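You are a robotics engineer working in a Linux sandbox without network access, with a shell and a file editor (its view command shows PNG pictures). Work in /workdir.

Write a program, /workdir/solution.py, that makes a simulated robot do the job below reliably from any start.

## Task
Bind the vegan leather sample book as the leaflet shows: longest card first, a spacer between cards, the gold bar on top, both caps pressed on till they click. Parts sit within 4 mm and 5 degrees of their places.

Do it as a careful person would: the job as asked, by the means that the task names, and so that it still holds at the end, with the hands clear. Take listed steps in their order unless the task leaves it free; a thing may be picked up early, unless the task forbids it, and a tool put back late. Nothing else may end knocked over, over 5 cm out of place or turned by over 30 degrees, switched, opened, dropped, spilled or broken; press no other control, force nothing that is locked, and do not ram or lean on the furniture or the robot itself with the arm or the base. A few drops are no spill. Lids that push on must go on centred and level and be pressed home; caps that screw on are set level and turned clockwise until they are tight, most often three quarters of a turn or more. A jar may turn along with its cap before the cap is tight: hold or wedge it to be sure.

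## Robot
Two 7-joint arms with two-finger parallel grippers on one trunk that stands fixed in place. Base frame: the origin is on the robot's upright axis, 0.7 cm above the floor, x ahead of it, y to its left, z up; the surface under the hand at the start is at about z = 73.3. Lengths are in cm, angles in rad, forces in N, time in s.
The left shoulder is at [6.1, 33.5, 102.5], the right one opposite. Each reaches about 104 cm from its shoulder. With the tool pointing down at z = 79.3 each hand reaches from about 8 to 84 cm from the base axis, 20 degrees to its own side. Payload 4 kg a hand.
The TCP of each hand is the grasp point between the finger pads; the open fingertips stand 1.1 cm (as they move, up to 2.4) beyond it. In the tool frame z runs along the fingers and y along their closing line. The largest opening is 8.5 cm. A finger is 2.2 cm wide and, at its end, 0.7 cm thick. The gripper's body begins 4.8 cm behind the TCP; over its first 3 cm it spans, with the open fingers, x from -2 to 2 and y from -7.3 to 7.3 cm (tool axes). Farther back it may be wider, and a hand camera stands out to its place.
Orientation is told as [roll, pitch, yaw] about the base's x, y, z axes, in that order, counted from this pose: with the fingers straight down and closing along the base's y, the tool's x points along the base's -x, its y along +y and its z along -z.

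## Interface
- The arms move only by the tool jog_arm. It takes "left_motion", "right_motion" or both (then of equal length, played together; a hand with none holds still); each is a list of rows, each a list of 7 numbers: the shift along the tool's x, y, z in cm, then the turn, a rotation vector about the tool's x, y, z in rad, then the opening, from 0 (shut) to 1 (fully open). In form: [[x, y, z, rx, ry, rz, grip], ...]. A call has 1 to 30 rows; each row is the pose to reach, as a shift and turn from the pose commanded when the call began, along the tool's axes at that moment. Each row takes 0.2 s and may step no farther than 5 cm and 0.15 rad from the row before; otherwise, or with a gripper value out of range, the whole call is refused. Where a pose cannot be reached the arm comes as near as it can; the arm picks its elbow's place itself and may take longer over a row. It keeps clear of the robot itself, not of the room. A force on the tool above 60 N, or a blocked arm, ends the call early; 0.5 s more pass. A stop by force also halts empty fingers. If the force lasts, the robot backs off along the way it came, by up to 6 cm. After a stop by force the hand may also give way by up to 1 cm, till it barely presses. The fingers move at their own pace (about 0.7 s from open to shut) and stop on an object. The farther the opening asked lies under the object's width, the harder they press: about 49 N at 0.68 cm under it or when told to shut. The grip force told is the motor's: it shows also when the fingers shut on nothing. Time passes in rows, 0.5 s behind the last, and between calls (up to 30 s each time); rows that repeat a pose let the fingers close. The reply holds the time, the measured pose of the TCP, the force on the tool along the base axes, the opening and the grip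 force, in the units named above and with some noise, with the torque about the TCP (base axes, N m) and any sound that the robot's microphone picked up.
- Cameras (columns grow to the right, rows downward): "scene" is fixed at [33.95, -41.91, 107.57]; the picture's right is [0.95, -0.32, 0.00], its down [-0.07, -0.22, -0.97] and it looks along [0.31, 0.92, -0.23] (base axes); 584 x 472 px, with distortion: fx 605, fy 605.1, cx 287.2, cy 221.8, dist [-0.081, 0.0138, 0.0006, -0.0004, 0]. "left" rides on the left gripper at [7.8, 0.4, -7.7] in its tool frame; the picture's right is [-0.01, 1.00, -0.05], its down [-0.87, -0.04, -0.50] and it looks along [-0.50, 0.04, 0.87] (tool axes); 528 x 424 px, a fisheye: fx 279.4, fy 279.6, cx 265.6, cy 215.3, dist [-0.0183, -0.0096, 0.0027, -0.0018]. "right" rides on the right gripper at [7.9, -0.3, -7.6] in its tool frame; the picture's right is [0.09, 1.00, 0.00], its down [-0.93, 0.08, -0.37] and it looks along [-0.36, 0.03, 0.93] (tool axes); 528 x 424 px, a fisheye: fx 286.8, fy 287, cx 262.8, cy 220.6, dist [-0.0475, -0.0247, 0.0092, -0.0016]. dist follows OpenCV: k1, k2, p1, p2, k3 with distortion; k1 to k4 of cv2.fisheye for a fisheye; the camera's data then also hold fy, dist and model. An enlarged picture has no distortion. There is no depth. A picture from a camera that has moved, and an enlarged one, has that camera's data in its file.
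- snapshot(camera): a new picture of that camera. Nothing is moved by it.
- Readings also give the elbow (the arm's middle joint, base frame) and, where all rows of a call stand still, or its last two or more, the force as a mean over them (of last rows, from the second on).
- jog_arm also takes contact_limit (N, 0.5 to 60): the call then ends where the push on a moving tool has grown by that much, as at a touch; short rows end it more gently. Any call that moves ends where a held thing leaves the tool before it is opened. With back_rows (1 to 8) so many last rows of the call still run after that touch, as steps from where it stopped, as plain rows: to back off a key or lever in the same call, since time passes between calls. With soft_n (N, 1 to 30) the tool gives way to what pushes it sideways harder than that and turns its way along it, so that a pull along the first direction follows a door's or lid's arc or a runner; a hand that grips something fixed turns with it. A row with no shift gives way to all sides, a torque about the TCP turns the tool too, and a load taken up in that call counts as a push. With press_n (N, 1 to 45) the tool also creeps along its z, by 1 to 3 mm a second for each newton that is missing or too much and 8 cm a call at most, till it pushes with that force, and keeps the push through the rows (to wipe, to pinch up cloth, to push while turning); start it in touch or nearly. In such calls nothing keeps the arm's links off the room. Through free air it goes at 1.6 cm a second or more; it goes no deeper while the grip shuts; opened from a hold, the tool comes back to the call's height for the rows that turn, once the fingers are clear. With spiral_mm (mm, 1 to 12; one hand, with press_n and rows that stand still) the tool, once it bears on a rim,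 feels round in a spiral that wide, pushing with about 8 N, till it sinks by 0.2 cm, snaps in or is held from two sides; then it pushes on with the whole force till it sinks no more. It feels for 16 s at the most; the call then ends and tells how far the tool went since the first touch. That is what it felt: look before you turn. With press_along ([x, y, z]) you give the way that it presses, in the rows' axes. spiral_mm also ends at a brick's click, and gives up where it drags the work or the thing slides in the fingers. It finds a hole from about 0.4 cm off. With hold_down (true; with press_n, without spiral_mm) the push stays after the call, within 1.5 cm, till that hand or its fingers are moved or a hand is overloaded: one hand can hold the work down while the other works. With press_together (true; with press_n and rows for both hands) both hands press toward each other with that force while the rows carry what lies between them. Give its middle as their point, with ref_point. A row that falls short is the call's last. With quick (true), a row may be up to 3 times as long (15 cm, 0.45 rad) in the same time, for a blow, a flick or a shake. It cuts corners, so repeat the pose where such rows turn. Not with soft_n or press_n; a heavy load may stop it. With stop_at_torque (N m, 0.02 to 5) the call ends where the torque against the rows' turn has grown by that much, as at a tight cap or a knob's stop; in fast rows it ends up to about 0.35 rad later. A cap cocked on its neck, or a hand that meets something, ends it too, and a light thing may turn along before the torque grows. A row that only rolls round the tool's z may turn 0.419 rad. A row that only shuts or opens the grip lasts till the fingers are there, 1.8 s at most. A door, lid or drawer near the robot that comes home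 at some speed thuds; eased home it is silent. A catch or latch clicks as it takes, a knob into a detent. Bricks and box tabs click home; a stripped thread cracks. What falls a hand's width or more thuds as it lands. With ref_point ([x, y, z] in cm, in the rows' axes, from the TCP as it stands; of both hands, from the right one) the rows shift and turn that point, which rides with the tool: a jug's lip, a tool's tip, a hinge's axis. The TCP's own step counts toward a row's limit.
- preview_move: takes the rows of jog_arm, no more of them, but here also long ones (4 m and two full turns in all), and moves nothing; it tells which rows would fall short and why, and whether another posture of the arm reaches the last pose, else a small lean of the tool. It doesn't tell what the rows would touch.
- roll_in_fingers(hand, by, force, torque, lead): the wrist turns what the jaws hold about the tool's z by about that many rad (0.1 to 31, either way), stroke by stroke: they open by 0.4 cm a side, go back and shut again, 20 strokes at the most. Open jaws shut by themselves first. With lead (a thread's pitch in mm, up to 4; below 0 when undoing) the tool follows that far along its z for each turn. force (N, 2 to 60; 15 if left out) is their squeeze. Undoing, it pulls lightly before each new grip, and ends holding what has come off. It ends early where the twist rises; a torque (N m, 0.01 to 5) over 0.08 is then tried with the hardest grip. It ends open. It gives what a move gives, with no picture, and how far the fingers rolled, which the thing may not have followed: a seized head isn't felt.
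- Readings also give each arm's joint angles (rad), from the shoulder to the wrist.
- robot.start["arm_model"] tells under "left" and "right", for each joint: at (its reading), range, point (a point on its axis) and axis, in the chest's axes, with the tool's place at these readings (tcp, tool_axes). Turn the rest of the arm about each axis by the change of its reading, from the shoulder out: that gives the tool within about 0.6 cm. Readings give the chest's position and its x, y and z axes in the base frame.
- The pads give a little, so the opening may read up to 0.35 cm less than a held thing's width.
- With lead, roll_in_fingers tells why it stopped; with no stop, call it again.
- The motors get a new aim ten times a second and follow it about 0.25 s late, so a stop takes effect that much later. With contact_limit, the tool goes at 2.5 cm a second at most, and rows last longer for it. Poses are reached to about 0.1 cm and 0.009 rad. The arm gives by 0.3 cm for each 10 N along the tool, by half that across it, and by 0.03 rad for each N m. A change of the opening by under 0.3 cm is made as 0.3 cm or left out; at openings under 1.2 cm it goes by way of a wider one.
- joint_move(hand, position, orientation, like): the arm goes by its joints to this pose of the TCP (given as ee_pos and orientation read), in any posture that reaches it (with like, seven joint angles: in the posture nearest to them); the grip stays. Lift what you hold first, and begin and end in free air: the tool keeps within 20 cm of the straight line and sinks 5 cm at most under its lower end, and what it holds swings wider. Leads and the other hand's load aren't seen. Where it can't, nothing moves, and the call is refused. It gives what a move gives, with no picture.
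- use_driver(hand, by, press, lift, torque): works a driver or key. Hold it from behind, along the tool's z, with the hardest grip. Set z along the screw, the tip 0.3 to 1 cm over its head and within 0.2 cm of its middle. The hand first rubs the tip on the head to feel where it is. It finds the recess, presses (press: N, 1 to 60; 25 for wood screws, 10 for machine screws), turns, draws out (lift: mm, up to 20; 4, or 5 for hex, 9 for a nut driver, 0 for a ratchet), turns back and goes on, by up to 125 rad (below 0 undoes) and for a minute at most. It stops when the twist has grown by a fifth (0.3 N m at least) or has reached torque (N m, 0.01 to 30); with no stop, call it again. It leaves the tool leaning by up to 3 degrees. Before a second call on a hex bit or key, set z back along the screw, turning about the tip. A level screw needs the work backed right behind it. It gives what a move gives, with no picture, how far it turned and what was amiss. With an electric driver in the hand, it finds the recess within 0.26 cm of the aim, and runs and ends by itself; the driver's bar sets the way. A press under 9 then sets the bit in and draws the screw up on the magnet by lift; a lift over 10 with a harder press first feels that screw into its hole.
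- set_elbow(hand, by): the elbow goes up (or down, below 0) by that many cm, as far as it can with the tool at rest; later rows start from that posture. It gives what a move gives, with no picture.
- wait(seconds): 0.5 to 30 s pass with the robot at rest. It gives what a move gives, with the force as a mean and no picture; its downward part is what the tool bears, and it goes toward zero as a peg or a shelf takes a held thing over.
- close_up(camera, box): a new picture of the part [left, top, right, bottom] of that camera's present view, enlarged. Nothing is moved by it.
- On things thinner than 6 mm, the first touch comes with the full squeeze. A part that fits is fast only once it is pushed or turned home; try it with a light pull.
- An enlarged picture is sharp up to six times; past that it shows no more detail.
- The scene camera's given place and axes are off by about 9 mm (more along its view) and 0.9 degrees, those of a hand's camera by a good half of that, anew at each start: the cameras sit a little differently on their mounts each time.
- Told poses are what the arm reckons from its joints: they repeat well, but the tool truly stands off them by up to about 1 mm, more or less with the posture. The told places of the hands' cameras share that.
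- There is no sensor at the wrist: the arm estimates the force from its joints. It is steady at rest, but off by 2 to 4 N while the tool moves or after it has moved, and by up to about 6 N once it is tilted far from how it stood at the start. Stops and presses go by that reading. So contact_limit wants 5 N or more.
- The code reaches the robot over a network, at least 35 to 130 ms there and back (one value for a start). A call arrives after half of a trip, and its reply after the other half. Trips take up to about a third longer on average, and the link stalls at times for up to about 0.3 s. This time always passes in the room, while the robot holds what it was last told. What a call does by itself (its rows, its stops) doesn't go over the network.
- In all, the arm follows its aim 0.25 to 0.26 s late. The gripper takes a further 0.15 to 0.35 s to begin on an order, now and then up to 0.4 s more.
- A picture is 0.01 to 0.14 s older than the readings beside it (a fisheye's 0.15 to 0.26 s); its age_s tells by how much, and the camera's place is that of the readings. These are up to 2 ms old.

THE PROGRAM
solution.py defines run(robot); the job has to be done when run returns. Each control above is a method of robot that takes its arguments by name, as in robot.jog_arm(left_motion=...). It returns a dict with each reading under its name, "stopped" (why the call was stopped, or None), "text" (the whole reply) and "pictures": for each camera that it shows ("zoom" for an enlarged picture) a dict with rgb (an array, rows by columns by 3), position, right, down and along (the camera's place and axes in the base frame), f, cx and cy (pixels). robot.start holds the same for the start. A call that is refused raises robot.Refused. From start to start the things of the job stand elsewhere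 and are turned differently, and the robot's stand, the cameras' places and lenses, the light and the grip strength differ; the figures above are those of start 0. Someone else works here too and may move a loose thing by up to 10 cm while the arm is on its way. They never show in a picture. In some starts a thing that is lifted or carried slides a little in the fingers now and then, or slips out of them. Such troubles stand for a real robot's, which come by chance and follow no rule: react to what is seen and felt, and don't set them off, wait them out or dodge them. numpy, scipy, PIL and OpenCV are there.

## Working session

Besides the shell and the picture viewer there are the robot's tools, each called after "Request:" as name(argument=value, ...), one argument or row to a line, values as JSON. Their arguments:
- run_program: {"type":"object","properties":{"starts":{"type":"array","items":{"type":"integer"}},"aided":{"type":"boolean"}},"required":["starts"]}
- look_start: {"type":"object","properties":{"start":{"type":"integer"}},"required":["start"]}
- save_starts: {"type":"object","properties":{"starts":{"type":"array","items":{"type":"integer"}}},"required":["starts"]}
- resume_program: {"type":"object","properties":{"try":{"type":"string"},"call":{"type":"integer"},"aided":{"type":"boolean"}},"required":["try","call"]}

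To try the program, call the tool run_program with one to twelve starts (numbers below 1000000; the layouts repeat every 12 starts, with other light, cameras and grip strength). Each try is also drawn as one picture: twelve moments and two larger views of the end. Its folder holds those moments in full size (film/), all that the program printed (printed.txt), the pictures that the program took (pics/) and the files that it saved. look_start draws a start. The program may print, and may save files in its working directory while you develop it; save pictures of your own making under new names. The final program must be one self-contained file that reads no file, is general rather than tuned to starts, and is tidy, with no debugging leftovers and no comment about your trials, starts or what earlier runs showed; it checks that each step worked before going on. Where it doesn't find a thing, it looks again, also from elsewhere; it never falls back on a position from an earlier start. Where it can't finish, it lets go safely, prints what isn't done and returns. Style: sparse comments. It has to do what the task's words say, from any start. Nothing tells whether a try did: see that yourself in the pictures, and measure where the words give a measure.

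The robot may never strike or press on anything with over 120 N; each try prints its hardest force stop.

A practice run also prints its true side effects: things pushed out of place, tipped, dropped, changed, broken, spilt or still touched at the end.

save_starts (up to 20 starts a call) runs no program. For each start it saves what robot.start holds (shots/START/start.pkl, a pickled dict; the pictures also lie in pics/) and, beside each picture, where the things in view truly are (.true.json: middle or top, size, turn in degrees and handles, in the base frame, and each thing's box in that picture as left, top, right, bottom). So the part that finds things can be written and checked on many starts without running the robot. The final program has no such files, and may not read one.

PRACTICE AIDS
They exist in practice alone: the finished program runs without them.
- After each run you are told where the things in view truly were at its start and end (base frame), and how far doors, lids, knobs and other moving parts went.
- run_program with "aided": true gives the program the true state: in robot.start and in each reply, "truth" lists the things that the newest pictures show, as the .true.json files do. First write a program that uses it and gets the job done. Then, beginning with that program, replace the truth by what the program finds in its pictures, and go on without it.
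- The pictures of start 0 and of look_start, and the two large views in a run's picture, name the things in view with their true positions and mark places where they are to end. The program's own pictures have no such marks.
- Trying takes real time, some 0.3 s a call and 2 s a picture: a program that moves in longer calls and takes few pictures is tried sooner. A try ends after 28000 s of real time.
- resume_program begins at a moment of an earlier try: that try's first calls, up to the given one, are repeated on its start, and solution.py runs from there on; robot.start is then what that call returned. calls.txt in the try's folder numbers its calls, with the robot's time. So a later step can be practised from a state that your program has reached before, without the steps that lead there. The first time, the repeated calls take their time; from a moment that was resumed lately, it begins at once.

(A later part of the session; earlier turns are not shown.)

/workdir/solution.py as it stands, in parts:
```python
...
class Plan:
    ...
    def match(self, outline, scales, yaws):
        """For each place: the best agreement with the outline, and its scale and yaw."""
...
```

View /workdir/tmp/ends043.png

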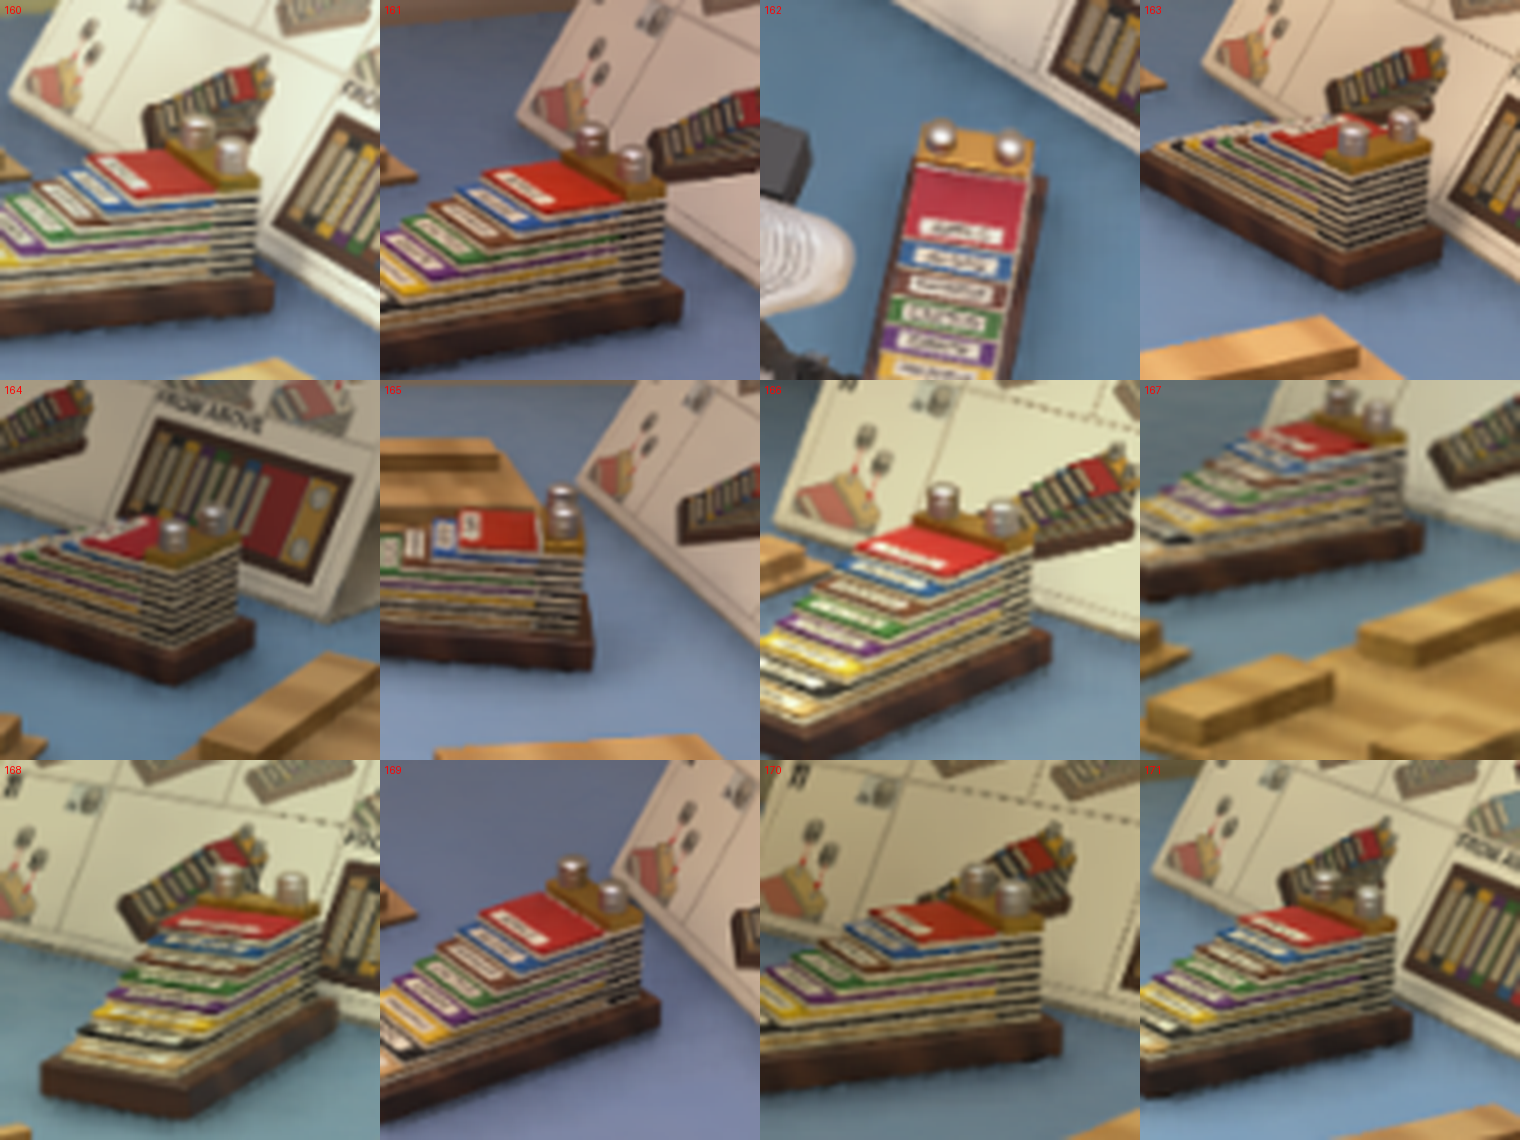

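```bash
cd /workdir && cmp solution.py runs/043_start160/solution.py && echo same && cat > tmp/seq.py <<'E'
import re,sys
for s in range(160,172):
    L=[l.split() for l in open(f'runs/043_start{s}/calls.txt') if re.match(r'\d',l)]
    m={'joint_move':'T','wait':'w','close_up':'P','jog_arm':'j'}
    t=''.join(m.get(l[-1],'?') for l in L)
    picks=[x.start() for x in re.finditer(r'wPT*jwPjjj',t)]
    segs=[t[a:b] for a,b in zip(picks,picks[1:]+[len(t)])]
    print(s,'picks',len(picks),'pre',t[:picks[0]].count('P'),'pics',[g.count('P') for g in segs])
    for a,g in zip(picks,segs):
        if g.count('P')>6 or (g.count('P')!=6 and a<picks[-2]) or (a>=picks[-2] and g.count('P')!=3): print('   step',picks.index(a),'call',a+1,'pic#',t[:a].count('P'),g.replace('wP','P'))
E
python3 tmp/seq.py
```

```text
same
160 picks 35 pre 13 pics [3, 3, 3, 3, 3, 3, 3, 3, 3, 3, 3, 3, 3, 3, 3, 3, 3, 3, 3, 3, 3, 3, 3, 3, 3, 3, 6, 3, 3, 3, 3, 3, 3, 3, 3]
   step 0 call 53 pic# 13 PjPjjjwjjwjTTPj
   step 1 call 71 pic# 16 PjPjjjPTT
   step 2 call 83 pic# 19 PjPjjjjTTPj
   step 3 call 97 pic# 22 PjPjjjPT
   step 4 call 108 pic# 25 PjPjjjwjTPj
   step 5 call 122 pic# 28 PjPjjjPTTT
   step 6 call 135 pic# 31 PjPjjjjTTTPj
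   step 7 call 150 pic# 34 PjPjjjPTT
   step 8 call 162 pic# 37 PjPjjjwjTTPj
   step 9 call 177 pic# 40 PjPjjjPTTT
   step 10 call 190 pic# 43 PjPjjjjTTTPj
   step 11 call 205 pic# 46 PjPjjjPT
   step 12 call 216 pic# 49 PjPjjjwjTPj
   step 13 call 230 pic# 52 PjPjjjPTTT
   step 14 call 243 pic# 55 PjPjjjjTTTPj
   step 15 call 258 pic# 58 PjPjjjPTT
   step 16 call 270 pic# 61 PjPjjjwjTPj
   step 17 call 284 pic# 64 PjPjjjPTTT
   step 18 call 297 pic# 67 PjPjjjjTTTPj
   step 19 call 312 pic# 70 PjPjjjPTT
   step 20 call 324 pic# 73 PjPjjjwjTPj
   step 21 call 338 pic# 76 PjPjjjPTTT
   step 22 call 351 pic# 79 PjPjjjjTTTPj
   step 23 call 366 pic# 82 PjPjjjPTT
   step 24 call 378 pic# 85 PjPjjjwjTTPj
   step 25 call 393 pic# 88 PjPjjjPTT
   step 27 call 445 pic# 97 PjPjjjjTPj
   step 28 call 458 pic# 100 PjPjjjPT
   step 29 call 469 pic# 103 PjPjjjwjTPj
   step 30 call 483 pic# 106 PjPjjjPTTT
   step 31 call 496 pic# 109 PjPjjjjTTTPj
   step 32 call 511 pic# 112 PjPjjjPT
161 picks 35 pre 13 pics [3, 3, 3, 3, 3, 3, 3, 3, 3, 3, 3, 3, 3, 3, 3, 3, 3, 3, 3, 3, 3, 3, 3, 3, 3, 3, 3, 3, 3, 3, 3, 3, 6, 3, 3]
   step 0 call 54 pic# 13 PjPjjjwjjwjTPj
   step 1 call 71 pic# 16 PjPjjjPTTTTT
   step 2 call 86 pic# 19 PjPjjjjTTTTTPj
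   step 3 call 103 pic# 22 PjPjjjPT
   step 4 call 114 pic# 25 PjPjjjwjTPj
   step 5 call 128 pic# 28 PjPjjjPTTTT
   step 6 call 142 pic# 31 PjPjjjjTTTPj
   step 7 call 157 pic# 34 PjPjjjPT
   step 8 call 168 pic# 37 PjPjjjwjTPj
   step 9 call 182 pic# 40 PjPjjjPTTT
   step 10 call 195 pic# 43 PjPjjjjTTTPj
   step 11 call 210 pic# 46 PjPjjjPT
   step 12 call 221 pic# 49 PjPjjjwjTPj
   step 13 call 235 pic# 52 PjPjjjPTTTT
   step 14 call 249 pic# 55 PjPjjjjTTTTPj
   step 15 call 265 pic# 58 PjPjjjPT
   step 16 call 276 pic# 61 PjPjjjwjTPj
   step 17 call 290 pic# 64 PjPjjjPTTTT
   step 18 call 304 pic# 67 PjPjjjjTTTPj
   step 19 call 319 pic# 70 PjPjjjPTT
   step 20 call 331 pic# 73 PjPjjjwjTTPj
   step 21 call 346 pic# 76 PjPjjjPTTTT
   step 22 call 360 pic# 79 PjPjjjjTTTPj
   step 23 call 375 pic# 82 PjPjjjPTT
   step 24 call 387 pic# 85 PjPjjjwjTPj
   step 25 call 401 pic# 88 PjPjjjPTTTT
   step 26 call 415 pic# 91 PjPjjjjTTTPj
   step 27 call 430 pic# 94 PjPjjjPTT
   step 28 call 442 pic# 97 PjPjjjwjTPj
   step 29 call 456 pic# 100 PjPjjjPTTT
   step 30 call 469 pic# 103 PjPjjjjTTTPj
   step 31 call 484 pic# 106 PjPjjjPTT
162 picks 34 pre 13 pics [3, 3, 3, 3, 3, 3, 3, 3, 3, 3, 3, 3, 3, 3, 3, 3, 3, 3, 3, 3, 3, 3, 3, 3, 3, 3, 3, 3, 3, 3, 3, 3, 3, 3]
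   step 0 call 54 pic# 13 PjPjjjwjTTPj
   step 1 call 69 pic# 16 PjPjjjPTTT
   step 2 call 82 pic# 19 PjPjjjjTTTPj
   step 3 call 97 pic# 22 PjPjjjPT
   step 4 call 108 pic# 25 PjPjjjwjjwjTPj
   step 5 call 125 pic# 28 PjPjjjPTTT
   step 6 call 138 pic# 31 PjPjjjjTTTPj
   step 7 call 153 pic# 34 PjPjjjPT
   step 8 call 164 pic# 37 PjPjjjwjjwjTPj
   step 9 call 181 pic# 40 PjPjjjPTTT
   step 10 call 194 pic# 43 PjPjjjjTTTPj
   step 11 call 209 pic# 46 PjPjjjPTT
   step 12 call 221 pic# 49 PjPjjjwjjwjTTPj
   step 13 call 239 pic# 52 PjPjjjPTTT
   step 14 call 252 pic# 55 PjPjjjjTTTPj
   step 15 call 267 pic# 58 PjPjjjPTTTT
   step 16 call 281 pic# 61 PjPjjjwjjwjTTTTPj
   step 17 call 301 pic# 64 PjPjjjPTTT
   step 18 call 314 pic# 67 PjPjjjjTTTPj
   step 19 call 329 pic# 70 PjPjjjPTT
   step 20 call 341 pic# 73 PjPjjjwjjwjTTPj
   step 21 call 359 pic# 76 PjPjjjPTTT
   step 22 call 372 pic# 79 PjPjjjjTTPj
   step 23 call 386 pic# 82 PjPjjjPTT
   step 24 call 398 pic# 85 PjPjjjwjjwjTTPj
   step 25 call 416 pic# 88 PjPjjjPTTT
   step 26 call 429 pic# 91 PjPjjjjTTTPj
   step 27 call 444 pic# 94 PjPjjjPTT
   step 28 call 456 pic# 97 PjPjjjwjjwjTTPj
   step 29 call 474 pic# 100 PjPjjjPTT
   step 30 call 486 pic# 103 PjPjjjjTTTPj
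   step 31 call 501 pic# 106 PjPjjjPT
163 picks 34 pre 13 pics [3, 3, 3, 3, 3, 3, 3, 3, 3, 3, 3, 3, 3, 3, 3, 3, 3, 3, 3, 3, 3, 3, 3, 3, 3, 3, 3, 3, 3, 3, 3, 3, 3, 3]
   step 0 call 54 pic# 13 PjPjjjwjjwjTPj
   step 1 call 71 pic# 16 PjPjjjPTT
   step 2 call 83 pic# 19 PjPjjjjTTPj
   step 3 call 97 pic# 22 PjPjjjPTT
   step 4 call 109 pic# 25 PjPjjjwjTTTPj
   step 5 call 125 pic# 28 PjPjjjPTT
   step 6 call 137 pic# 31 PjPjjjjTTPj
   step 7 call 151 pic# 34 PjPjjjPTTT
   step 8 call 164 pic# 37 PjPjjjwjTTTTPj
   step 9 call 181 pic# 40 PjPjjjPTT
   step 10 call 193 pic# 43 PjPjjjjTTPj
   step 11 call 207 pic# 46 PjPjjjPTT
   step 12 call 219 pic# 49 PjPjjjwjTPj
   step 13 call 233 pic# 52 PjPjjjPT
   step 14 call 244 pic# 55 PjPjjjjTPj
   step 15 call 257 pic# 58 PjPjjjPTTTT
   step 16 call 271 pic# 61 PjPjjjwjTTTTPj
   step 17 call 288 pic# 64 PjPjjjPTT
   step 18 call 300 pic# 67 PjPjjjjTTPj
   step 19 call 314 pic# 70 PjPjjjPTTT
   step 20 call 327 pic# 73 PjPjjjwjTTPj
   step 21 call 342 pic# 76 PjPjjjPT
   step 22 call 353 pic# 79 PjPjjjjTPj
   step 23 call 366 pic# 82 PjPjjjPTTTT
   step 24 call 380 pic# 85 PjPjjjwjTTTTPj
   step 25 call 397 pic# 88 PjPjjjPTT
   step 26 call 409 pic# 91 PjPjjjjTTPj
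   step 27 call 423 pic# 94 PjPjjjPTT
   step 28 call 435 pic# 97 PjPjjjwjTTTPj
   step 29 call 451 pic# 100 PjPjjjPTT
   step 30 call 463 pic# 103 PjPjjjjTTPj
   step 31 call 477 pic# 106 PjPjjjPTTTT
164 picks 34 pre 13 pics [3, 3, 3, 3, 3, 3, 3, 3, 3, 3, 5, 3, 3, 3, 3, 3, 3, 3, 3, 3, 3, 3, 5, 3, 3, 3, 3, 3, 3, 3, 3, 3, 3, 3]
   step 0 call 55 pic# 13 PjPjjjwjjwjTPj
   step 1 call 72 pic# 16 PjPjjjPTT
   step 2 call 84 pic# 19 PjPjjjjTTPj
   step 3 call 98 pic# 22 PjPjjjPTTT
   step 4 call 111 pic# 25 PjPjjjwjTTTPj
   step 5 call 127 pic# 28 PjPjjjPTT
   step 6 call 139 pic# 31 PjPjjjjTTPj
   step 7 call 153 pic# 34 PjPjjjPTTT
   step 8 call 166 pic# 37 PjPjjjwjTTTTPj
   step 9 call 183 pic# 40 PjPjjjPTT
   step 10 call 195 pic# 43 PjPjjjjTTPjPjTPj
   step 11 call 216 pic# 48 PjPjjjPTT
   step 12 call 228 pic# 51 PjPjjjwjTPj
   step 13 call 242 pic# 54 PjPjjjPTT
   step 14 call 254 pic# 57 PjPjjjjTTPj
   step 15 call 268 pic# 60 PjPjjjPTTTT
   step 16 call 282 pic# 63 PjPjjjwjTTTTPj
   step 17 call 299 pic# 66 PjPjjjPTT
   step 18 call 311 pic# 69 PjPjjjjTTPj
   step 19 call 325 pic# 72 PjPjjjPTT
   step 20 call 337 pic# 75 PjPjjjwjTTPj
   step 21 call 352 pic# 78 PjPjjjPTT
   step 22 call 364 pic# 81 PjPjjjjTTPjPjTPj
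   step 23 call 385 pic# 86 PjPjjjPTTTT
   step 24 call 399 pic# 89 PjPjjjwjTTTTPj
   step 25 call 416 pic# 92 PjPjjjPT
   step 26 call 427 pic# 95 PjPjjjjTPj
   step 27 call 440 pic# 98 PjPjjjPTT
   step 28 call 452 pic# 101 PjPjjjwjTTPj
   step 29 call 467 pic# 104 PjPjjjPT
   step 30 call 478 pic# 107 PjPjjjjTTPj
   step 31 call 492 pic# 110 PjPjjjPTTT
165 picks 34 pre 13 pics [3, 3, 3, 3, 3, 3, 3, 3, 3, 3, 3, 3, 3, 3, 3, 3, 3, 3, 3, 3, 3, 3, 3, 3, 3, 3, 3, 3, 3, 3, 3, 3, 3, 3]
   step 0 call 54 pic# 13 PjPjjjwjTTPj
   step 1 call 69 pic# 16 PjPjjjPTT
   step 2 call 81 pic# 19 PjPjjjjTTPj
   step 3 call 95 pic# 22 PjPjjjPTT
   step 4 call 107 pic# 25 PjPjjjwjTTPj
   step 5 call 122 pic# 28 PjPjjjPTTT
   step 6 call 135 pic# 31 PjPjjjjTTTPj
   step 7 call 150 pic# 34 PjPjjjPTT
   step 8 call 162 pic# 37 PjPjjjwjTTPj
   step 9 call 177 pic# 40 PjPjjjPTTT
   step 10 call 190 pic# 43 PjPjjjjTTTPj
   step 11 call 205 pic# 46 PjPjjjPT
   step 12 call 216 pic# 49 PjPjjjwjTPj
   step 13 call 230 pic# 52 PjPjjjPTTT
   step 14 call 243 pic# 55 PjPjjjjTTTPj
   step 15 call 258 pic# 58 PjPjjjPTT
   step 16 call 270 pic# 61 PjPjjjwjTTTPj
   step 17 call 286 pic# 64 PjPjjjPTTT
   step 18 call 299 pic# 67 PjPjjjjTTTPj
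   step 19 call 314 pic# 70 PjPjjjPT
   step 20 call 325 pic# 73 PjPjjjwjTPj
   step 21 call 339 pic# 76 PjPjjjPTTT
   step 22 call 352 pic# 79 PjPjjjjTTTPj
   step 23 call 367 pic# 82 PjPjjjPTTT
   step 24 call 380 pic# 85 PjPjjjwjTTTTPj
   step 25 call 397 pic# 88 PjPjjjPTTT
   step 26 call 410 pic# 91 PjPjjjjTTTPj
   step 27 call 425 pic# 94 PjPjjjPT
   step 28 call 436 pic# 97 PjPjjjwjTPj
   step 29 call 450 pic# 100 PjPjjjPTTT
   step 30 call 463 pic# 103 PjPjjjjTTTPj
   step 31 call 478 pic# 106 PjPjjjPTT
166 picks 35 pre 13 pics [3, 3, 3, 3, 3, 3, 3, 3, 3, 3, 3, 3, 3, 3, 3, 3, 3, 4, 3, 3, 3, 3, 3, 3, 3, 15, 3, 3, 3, 3, 3, 3, 3, 5, 3]
   step 0 call 53 pic# 13 PjPjjjwjjwjTTPj
   step 1 call 71 pic# 16 PjPjjjPTTTT
   step 2 call 85 pic# 19 PjPjjjjTTTTPj
   step 3 call 101 pic# 22 PjPjjjPT
   step 4 call 112 pic# 25 PjPjjjwjTPj
   step 5 call 126 pic# 28 PjPjjjPTTTT
   step 6 call 140 pic# 31 PjPjjjjTTTTPj
   step 7 call 156 pic# 34 PjPjjjPT
   step 8 call 167 pic# 37 PjPjjjwjTTPj
   step 9 call 182 pic# 40 PjPjjjPTTT
   step 10 call 195 pic# 43 PjPjjjjTTTPj
   step 11 call 210 pic# 46 PjPjjjPT
   step 12 call 221 pic# 49 PjPjjjwjTPj
   step 13 call 235 pic# 52 PjPjjjPTTTT
   step 14 call 249 pic# 55 PjPjjjjTTTTTPj
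   step 15 call 266 pic# 58 PjPjjjPT
   step 16 call 277 pic# 61 PjPjjjwjTPj
   step 17 call 291 pic# 64 PjPjjjPTTTTPT
   step 18 call 308 pic# 68 PjPjjjjTTTTPj
   step 19 call 324 pic# 71 PjPjjjPT
   step 20 call 335 pic# 74 PjPjjjwjTPj
   step 21 call 349 pic# 77 PjPjjjPTTTT
   step 22 call 363 pic# 80 PjPjjjjTTTPj
   step 23 call 378 pic# 83 PjPjjjPTT
   step 24 call 390 pic# 86 PjPjjjwjTTPj
   step 25 call 405 pic# 89 PjPjjjPjTPTPTPTPTTPPTPPTPPTTTPTPTTT
   step 26 call 452 pic# 104 PjPjjjjTTTPj
   step 27 call 467 pic# 107 PjPjjjPT
   step 28 call 478 pic# 110 PjPjjjwjTPj
   step 29 call 492 pic# 113 PjPjjjPTTT
   step 30 call 505 pic# 116 PjPjjjjTTTPj
   step 31 call 520 pic# 119 PjPjjjPT
   step 32 call 531 pic# 122 PjPjjjjTPjjjjwjjjjTTT
   step 33 call 555 pic# 125 PjPjjjTTTTPTPTPTT
167 picks 34 pre 13 pics [3, 3, 3, 3, 3, 3, 3, 3, 3, 3, 3, 3, 3, 3, 3, 3, 3, 3, 3, 3, 3, 3, 3, 3, 3, 3, 3, 3, 3, 3, 3, 3, 3, 3]
   step 0 call 54 pic# 13 PjPjjjwjjwjTPj
   step 1 call 71 pic# 16 PjPjjjPTT
   step 2 call 83 pic# 19 PjPjjjjTTPj
   step 3 call 97 pic# 22 PjPjjjPTT
   step 4 call 109 pic# 25 PjPjjjwjTTPj
   step 5 call 124 pic# 28 PjPjjjPTT
   step 6 call 136 pic# 31 PjPjjjjTTPj
   step 7 call 150 pic# 34 PjPjjjPTT
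   step 8 call 162 pic# 37 PjPjjjwjTTPj
   step 9 call 177 pic# 40 PjPjjjPTT
   step 10 call 189 pic# 43 PjPjjjjTTPj
   step 11 call 203 pic# 46 PjPjjjPT
   step 12 call 214 pic# 49 PjPjjjwjTPj
   step 13 call 228 pic# 52 PjPjjjPTTT
   step 14 call 241 pic# 55 PjPjjjjTTTPj
   step 15 call 256 pic# 58 PjPjjjPTT
   step 16 call 268 pic# 61 PjPjjjwjTTPj
   step 17 call 283 pic# 64 PjPjjjPTTT
   step 18 call 296 pic# 67 PjPjjjjTTTPj
   step 19 call 311 pic# 70 PjPjjjPTT
   step 20 call 323 pic# 73 PjPjjjwjTPj
   step 21 call 337 pic# 76 PjPjjjPTT
   step 22 call 349 pic# 79 PjPjjjjTTPj
   step 23 call 363 pic# 82 PjPjjjPTTT
   step 24 call 376 pic# 85 PjPjjjwjTTTPj
   step 25 call 392 pic# 88 PjPjjjPTTT
   step 26 call 405 pic# 91 PjPjjjjTTTPj
   step 27 call 420 pic# 94 PjPjjjPTT
   step 28 call 432 pic# 97 PjPjjjwjTPj
   step 29 call 446 pic# 100 PjPjjjPTTT
   step 30 call 459 pic# 103 PjPjjjjTTTPj
   step 31 call 474 pic# 106 PjPjjjPTT
168 picks 34 pre 13 pics [3, 3, 3, 3, 3, 3, 3, 3, 3, 3, 3, 3, 3, 3, 3, 3, 3, 3, 3, 3, 3, 3, 3, 3, 3, 3, 3, 3, 3, 3, 3, 3, 3, 3]
   step 0 call 53 pic# 13 PjPjjjwjjwjTTPj
   step 1 call 71 pic# 16 PjPjjjPTTT
   step 2 call 84 pic# 19 PjPjjjjTTPj
   step 3 call 98 pic# 22 PjPjjjPT
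   step 4 call 109 pic# 25 PjPjjjwjTPj
   step 5 call 123 pic# 28 PjPjjjPTTT
   step 6 call 136 pic# 31 PjPjjjjTTTPj
   step 7 call 151 pic# 34 PjPjjjPT
   step 8 call 162 pic# 37 PjPjjjwjTPj
   step 9 call 176 pic# 40 PjPjjjPTTTT
   step 10 call 190 pic# 43 PjPjjjjTTTPj
   step 11 call 205 pic# 46 PjPjjjPTT
   step 12 call 217 pic# 49 PjPjjjwjTTPj
   step 13 call 232 pic# 52 PjPjjjPTT
   step 14 call 244 pic# 55 PjPjjjjTTPj
   step 15 call 258 pic# 58 PjPjjjPTT
   step 16 call 270 pic# 61 PjPjjjwjTPj
   step 17 call 284 pic# 64 PjPjjjPTTT
   step 18 call 297 pic# 67 PjPjjjjTTTPj
   step 19 call 312 pic# 70 PjPjjjPTT
   step 20 call 324 pic# 73 PjPjjjwjTTPj
   step 21 call 339 pic# 76 PjPjjjPTTT
   step 22 call 352 pic# 79 PjPjjjjTTTPj
   step 23 call 367 pic# 82 PjPjjjPTT
   step 24 call 379 pic# 85 PjPjjjwjTTPj
   step 25 call 394 pic# 88 PjPjjjPTTTT
   step 26 call 408 pic# 91 PjPjjjjTTTTPj
   step 27 call 424 pic# 94 PjPjjjPTT
   step 28 call 436 pic# 97 PjPjjjwjTTPj
   step 29 call 451 pic# 100 PjPjjjPTTTT
   step 30 call 465 pic# 103 PjPjjjjTTTPj
   step 31 call 480 pic# 106 PjPjjjPT
169 picks 34 pre 13 pics [3, 3, 3, 3, 3, 3, 3, 3, 3, 3, 3, 3, 3, 3, 3, 3, 3, 3, 3, 3, 3, 3, 3, 3, 3, 3, 3, 3, 3, 3, 3, 3, 3, 3]
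   step 0 call 54 pic# 13 PjPjjjwjTTPj
   step 1 call 69 pic# 16 PjPjjjPTT
   step 2 call 81 pic# 19 PjPjjjjTTPj
   step 3 call 95 pic# 22 PjPjjjPT
   step 4 call 106 pic# 25 PjPjjjwjjwjTPj
   step 5 call 123 pic# 28 PjPjjjPTTT
   step 6 call 136 pic# 31 PjPjjjjTTTPj
   step 7 call 151 pic# 34 PjPjjjPT
   step 8 call 162 pic# 37 PjPjjjwjTPj
   step 9 call 176 pic# 40 PjPjjjPTTTT
   step 10 call 190 pic# 43 PjPjjjjTTTTPj
   step 11 call 206 pic# 46 PjPjjjPT
   step 12 call 217 pic# 49 PjPjjjwjjwjTPj
   step 13 call 234 pic# 52 PjPjjjPTTTT
   step 14 call 248 pic# 55 PjPjjjjTTTPj
   step 15 call 263 pic# 58 PjPjjjPTT
   step 16 call 275 pic# 61 PjPjjjwjjwjTTTTPj
   step 17 call 295 pic# 64 PjPjjjPTTTT
   step 18 call 309 pic# 67 PjPjjjjTTTPj
   step 19 call 324 pic# 70 PjPjjjPTT
   step 20 call 336 pic# 73 PjPjjjwjjwjTTPj
   step 21 call 354 pic# 76 PjPjjjPTT
   step 22 call 366 pic# 79 PTTTTTTjPjjjjTTTTTPj
   step 23 call 389 pic# 82 PjPjjjPTT
   step 24 call 401 pic# 85 PjPjjjwjTTPj
   step 25 call 416 pic# 88 PjPjjjPTTTT
   step 26 call 430 pic# 91 PjPjjjjTTTPj
   step 27 call 445 pic# 94 PjPjjjPTT
   step 28 call 457 pic# 97 PjPjjjwjjwjTTPj
   step 29 call 475 pic# 100 PjPjjjPTTTT
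   step 30 call 489 pic# 103 PjPjjjjTTTTPj
   step 31 call 505 pic# 106 PjPjjjPT
170 picks 34 pre 13 pics [3, 3, 3, 3, 3, 3, 3, 3, 3, 3, 3, 3, 3, 3, 3, 3, 3, 3, 3, 3, 3, 3, 3, 3, 3, 3, 3, 3, 3, 3, 3, 3, 3, 3]
   step 0 call 54 pic# 13 PjPjjjwjTPj
   step 1 call 68 pic# 16 PjPjjjPTT
   step 2 call 80 pic# 19 PTTTTTTjPjjjjTTTTTTTPj
   step 3 call 105 pic# 22 PjPjjjPTT
   step 4 call 117 pic# 25 PjPjjjwjTTPj
   step 5 call 132 pic# 28 PjPjjjPTTT
   step 6 call 145 pic# 31 PjPjjjjTTTPj
   step 7 call 160 pic# 34 PjPjjjPTT
   step 8 call 172 pic# 37 PjPjjjwjTTTPj
   step 9 call 188 pic# 40 PjPjjjPTTT
   step 10 call 201 pic# 43 PjPjjjjTTPj
   step 11 call 215 pic# 46 PjPjjjPT
   step 12 call 226 pic# 49 PjPjjjwjTPj
   step 13 call 240 pic# 52 PjPjjjPTTT
   step 14 call 253 pic# 55 PjPjjjjTTTPj
   step 15 call 268 pic# 58 PjPjjjPTTT
   step 16 call 281 pic# 61 PjPjjjwjTTTTTPj
   step 17 call 299 pic# 64 PjPjjjPTTT
   step 18 call 312 pic# 67 PjPjjjjTTTPj
   step 19 call 327 pic# 70 PjPjjjPTT
   step 20 call 339 pic# 73 PjPjjjwjTPj
   step 21 call 353 pic# 76 PjPjjjPTT
   step 22 call 365 pic# 79 PjPjjjjTTPj
   step 23 call 379 pic# 82 PjPjjjPTTT
   step 24 call 392 pic# 85 PjPjjjwjTTTTPj
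   step 25 call 409 pic# 88 PjPjjjPTTT
   step 26 call 422 pic# 91 PjPjjjjTTPj
   step 27 call 436 pic# 94 PjPjjjPTT
   step 28 call 448 pic# 97 PjPjjjwjTPj
   step 29 call 462 pic# 100 PjPjjjPTT
   step 30 call 474 pic# 103 PjPjjjjTTPj
   step 31 call 488 pic# 106 PjPjjjPTT
171 picks 34 pre 13 pics [3, 3, 3, 3, 3, 3, 3, 3, 3, 3, 3, 3, 3, 3, 3, 3, 3, 3, 3, 3, 3, 3, 3, 3, 3, 3, 3, 3, 3, 3, 3, 3, 3, 3]
   step 0 call 53 pic# 13 PjPjjjwjTPj
   step 1 call 67 pic# 16 PjPjjjPTT
   step 2 call 79 pic# 19 PjPjjjjTTPj
   step 3 call 93 pic# 22 PjPjjjPT
   step 4 call 104 pic# 25 PjPjjjwjjwjTPj
   step 5 call 121 pic# 28 PjPjjjPTTT
   step 6 call 134 pic# 31 PjPjjjjTTTPj
   step 7 call 149 pic# 34 PjPjjjPT
   step 8 call 160 pic# 37 PjPjjjwjjwjTPj
   step 9 call 177 pic# 40 PjPjjjPTTTT
   step 10 call 191 pic# 43 PjPjjjjTTTTPj
   step 11 call 207 pic# 46 PjPjjjPT
   step 12 call 218 pic# 49 PjPjjjwjjwjjwjTPj
   step 13 call 238 pic# 52 PjPjjjPTTTT
   step 14 call 252 pic# 55 PjPjjjjTTTPj
   step 15 call 267 pic# 58 PjPjjjPTT
   step 16 call 279 pic# 61 PjPjjjwjjwjTPj
   step 17 call 296 pic# 64 PjPjjjPTTTT
   step 18 call 310 pic# 67 PjPjjjjTTTTPj
   step 19 call 326 pic# 70 PjPjjjPTT
   step 20 call 338 pic# 73 PjPjjjwjjwjjwjTTPj
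   step 21 call 359 pic# 76 PjPjjjPTTTT
   step 22 call 373 pic# 79 PjPjjjjTTTTPj
   step 23 call 389 pic# 82 PjPjjjPTT
   step 24 call 401 pic# 85 PjPjjjwjjwjTTPj
   step 25 call 419 pic# 88 PjPjjjPTTTT
   step 26 call 433 pic# 91 PjPjjjjTTTTPj
   step 27 call 449 pic# 94 PjPjjjPTT
   step 28 call 461 pic# 97 PjPjjjwjjwjTTPj
   step 29 call 479 pic# 100 PjPjjjPTTTT
   step 30 call 493 pic# 103 PjPjjjjTTTTPj
   step 31 call 509 pic# 106 PjPjjjPT
```

```bash
cd /workdir && cat > tmp/irr.py <<'E'
import glob,re
from PIL import Image,ImageDraw
sel={160:range(90,99),161:range(108,118),164:range(45,50),166:list(range(88,106))+list(range(124,132))}
items=[]
for s,r in sel.items():
    fs=sorted(glob.glob(f'runs/043_start{s}/pics/*zoom.png'),key=lambda f:int(re.findall(r'(\d+)_zoom',f)[0]))
    L=[l.split() for l in open(f'runs/043_start{s}/calls.txt') if re.match(r'\d',l)]
    n=[l[0] for l in L if l[-1]=='close_up']
    print(s,len(fs),len(n),[f.split('/')[-1][:3] for f in fs][:60])
    m={'joint_move':'T','wait':'w','close_up':'P','jog_arm':'j'}
    t=''.join(m.get(l[-1],'?') for l in L)
    print('  ',t[int(n[r[0]])-1:int(n[r[-1]])].replace('wP','P'))
    if len(fs)==len(n): items+=[(s,n[i],fs[i]) for i in r]
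S=200;C=9
M=Image.new('RGB',(C*S,max(1,-(-len(items)//C))*S))
for i,(s,c,f) in enumerate(items):
    t=Image.open(f).convert('RGB');t.thumbnail((S,S));ImageDraw.Draw(t).text((3,3),f'{s}:{c}',fill='red');M.paste(t,(i%C*S,i//C*S))
M.save('tmp/irr043.png')
E
python3 tmp/irr.py
```

```text
160 121 121 ['006', '007', '011', '012', '015', '016', '021', '029', '038', '047', '052', '059', '062', '067', '071', '085', '089', '092', '098', '103', '107', '116', '119', '123', '128', '132', '135', '144', '147', '151', '156', '162', '165', '176', '179', '182', '188', '192', '195', '205', '208', '212', '217', '223', '226', '236', '239', '242', '247', '251', '254', '262', '266', '269', '274', '280', '283', '293', '296', '299']
   PTTPjPjjjjTTTTTPTPTPTPTTTjjjjjTjjjjTTPjP
161 121 121 ['007', '008', '012', '013', '016', '017', '022', '030', '040', '049', '054', '061', '064', '068', '072', '085', '088', '091', '097', '106', '109', '122', '125', '129', '134', '138', '141', '150', '153', '157', '162', '169', '172', '183', '186', '189', '194', '198', '201', '210', '213', '216', '221', '227', '230', '240', '243', '247', '252', '255', '258', '267', '270', '273', '279', '285', '288', '299', '302', '305']
   PTTPjPjjjTTPTPTPTPTPjPjjjjTP
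164 119 119 ['007', '008', '012', '013', '017', '018', '023', '031', '042', '051', '056', '062', '066', '071', '075', '088', '091', '095', '101', '105', '109', '118', '121', '125', '130', '136', '140', '151', '154', '158', '163', '168', '171', '180', '183', '187', '192', '198', '201', '213', '217', '220', '225', '230', '233', '242', '245', '249', '252', '255', '261', '265', '268', '277', '280', '283', '289', '293', '296', '305']
   PjPjTPjPjP
166 133 133 ['006', '007', '011', '012', '015', '016', '021', '031', '042', '050', '054', '061', '064', '068', '072', '086', '089', '093', '099', '106', '110', '122', '125', '128', '134', '137', '141', '150', '153', '156', '162', '169', '172', '183', '186', '190', '195', '198', '202', '211', '215', '218', '223', '229', '232', '242', '245', '248', '254', '257', '260', '269', '272', '275', '280', '287', '290', '302', '305', '308']
   PjPjPjjjPjTPTPTPTPTTPPTPPTPPTTTPTPTTTPjPjjjjTTTPjPjPjjjPTPjPjjjwjTPjPjPjjjPTTTPjPjjjjTTTPjPjPjjjPTPjPjjjjTPjjjjwjjjjTTTPjPjjjTTTTPTPTPTTPjP
```

View /workdir/tmp/irr043.png

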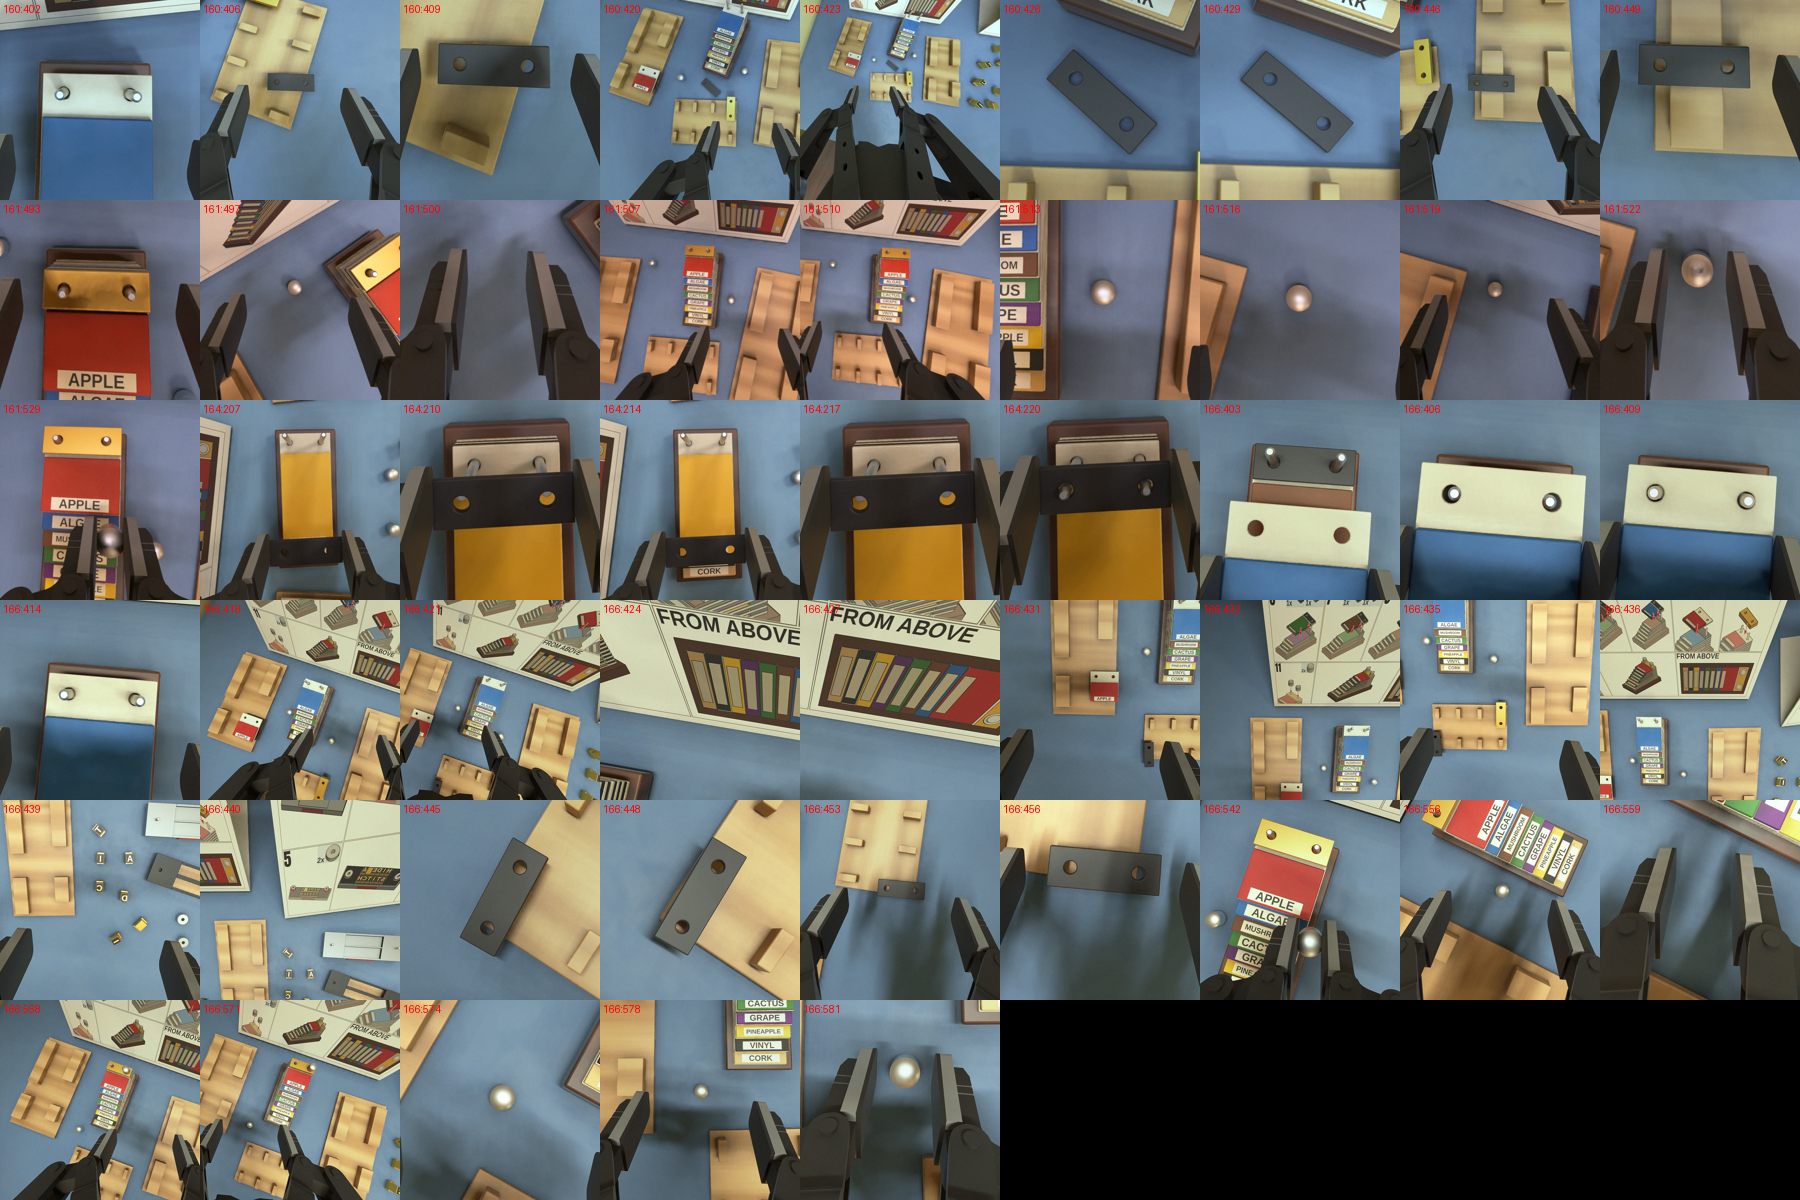

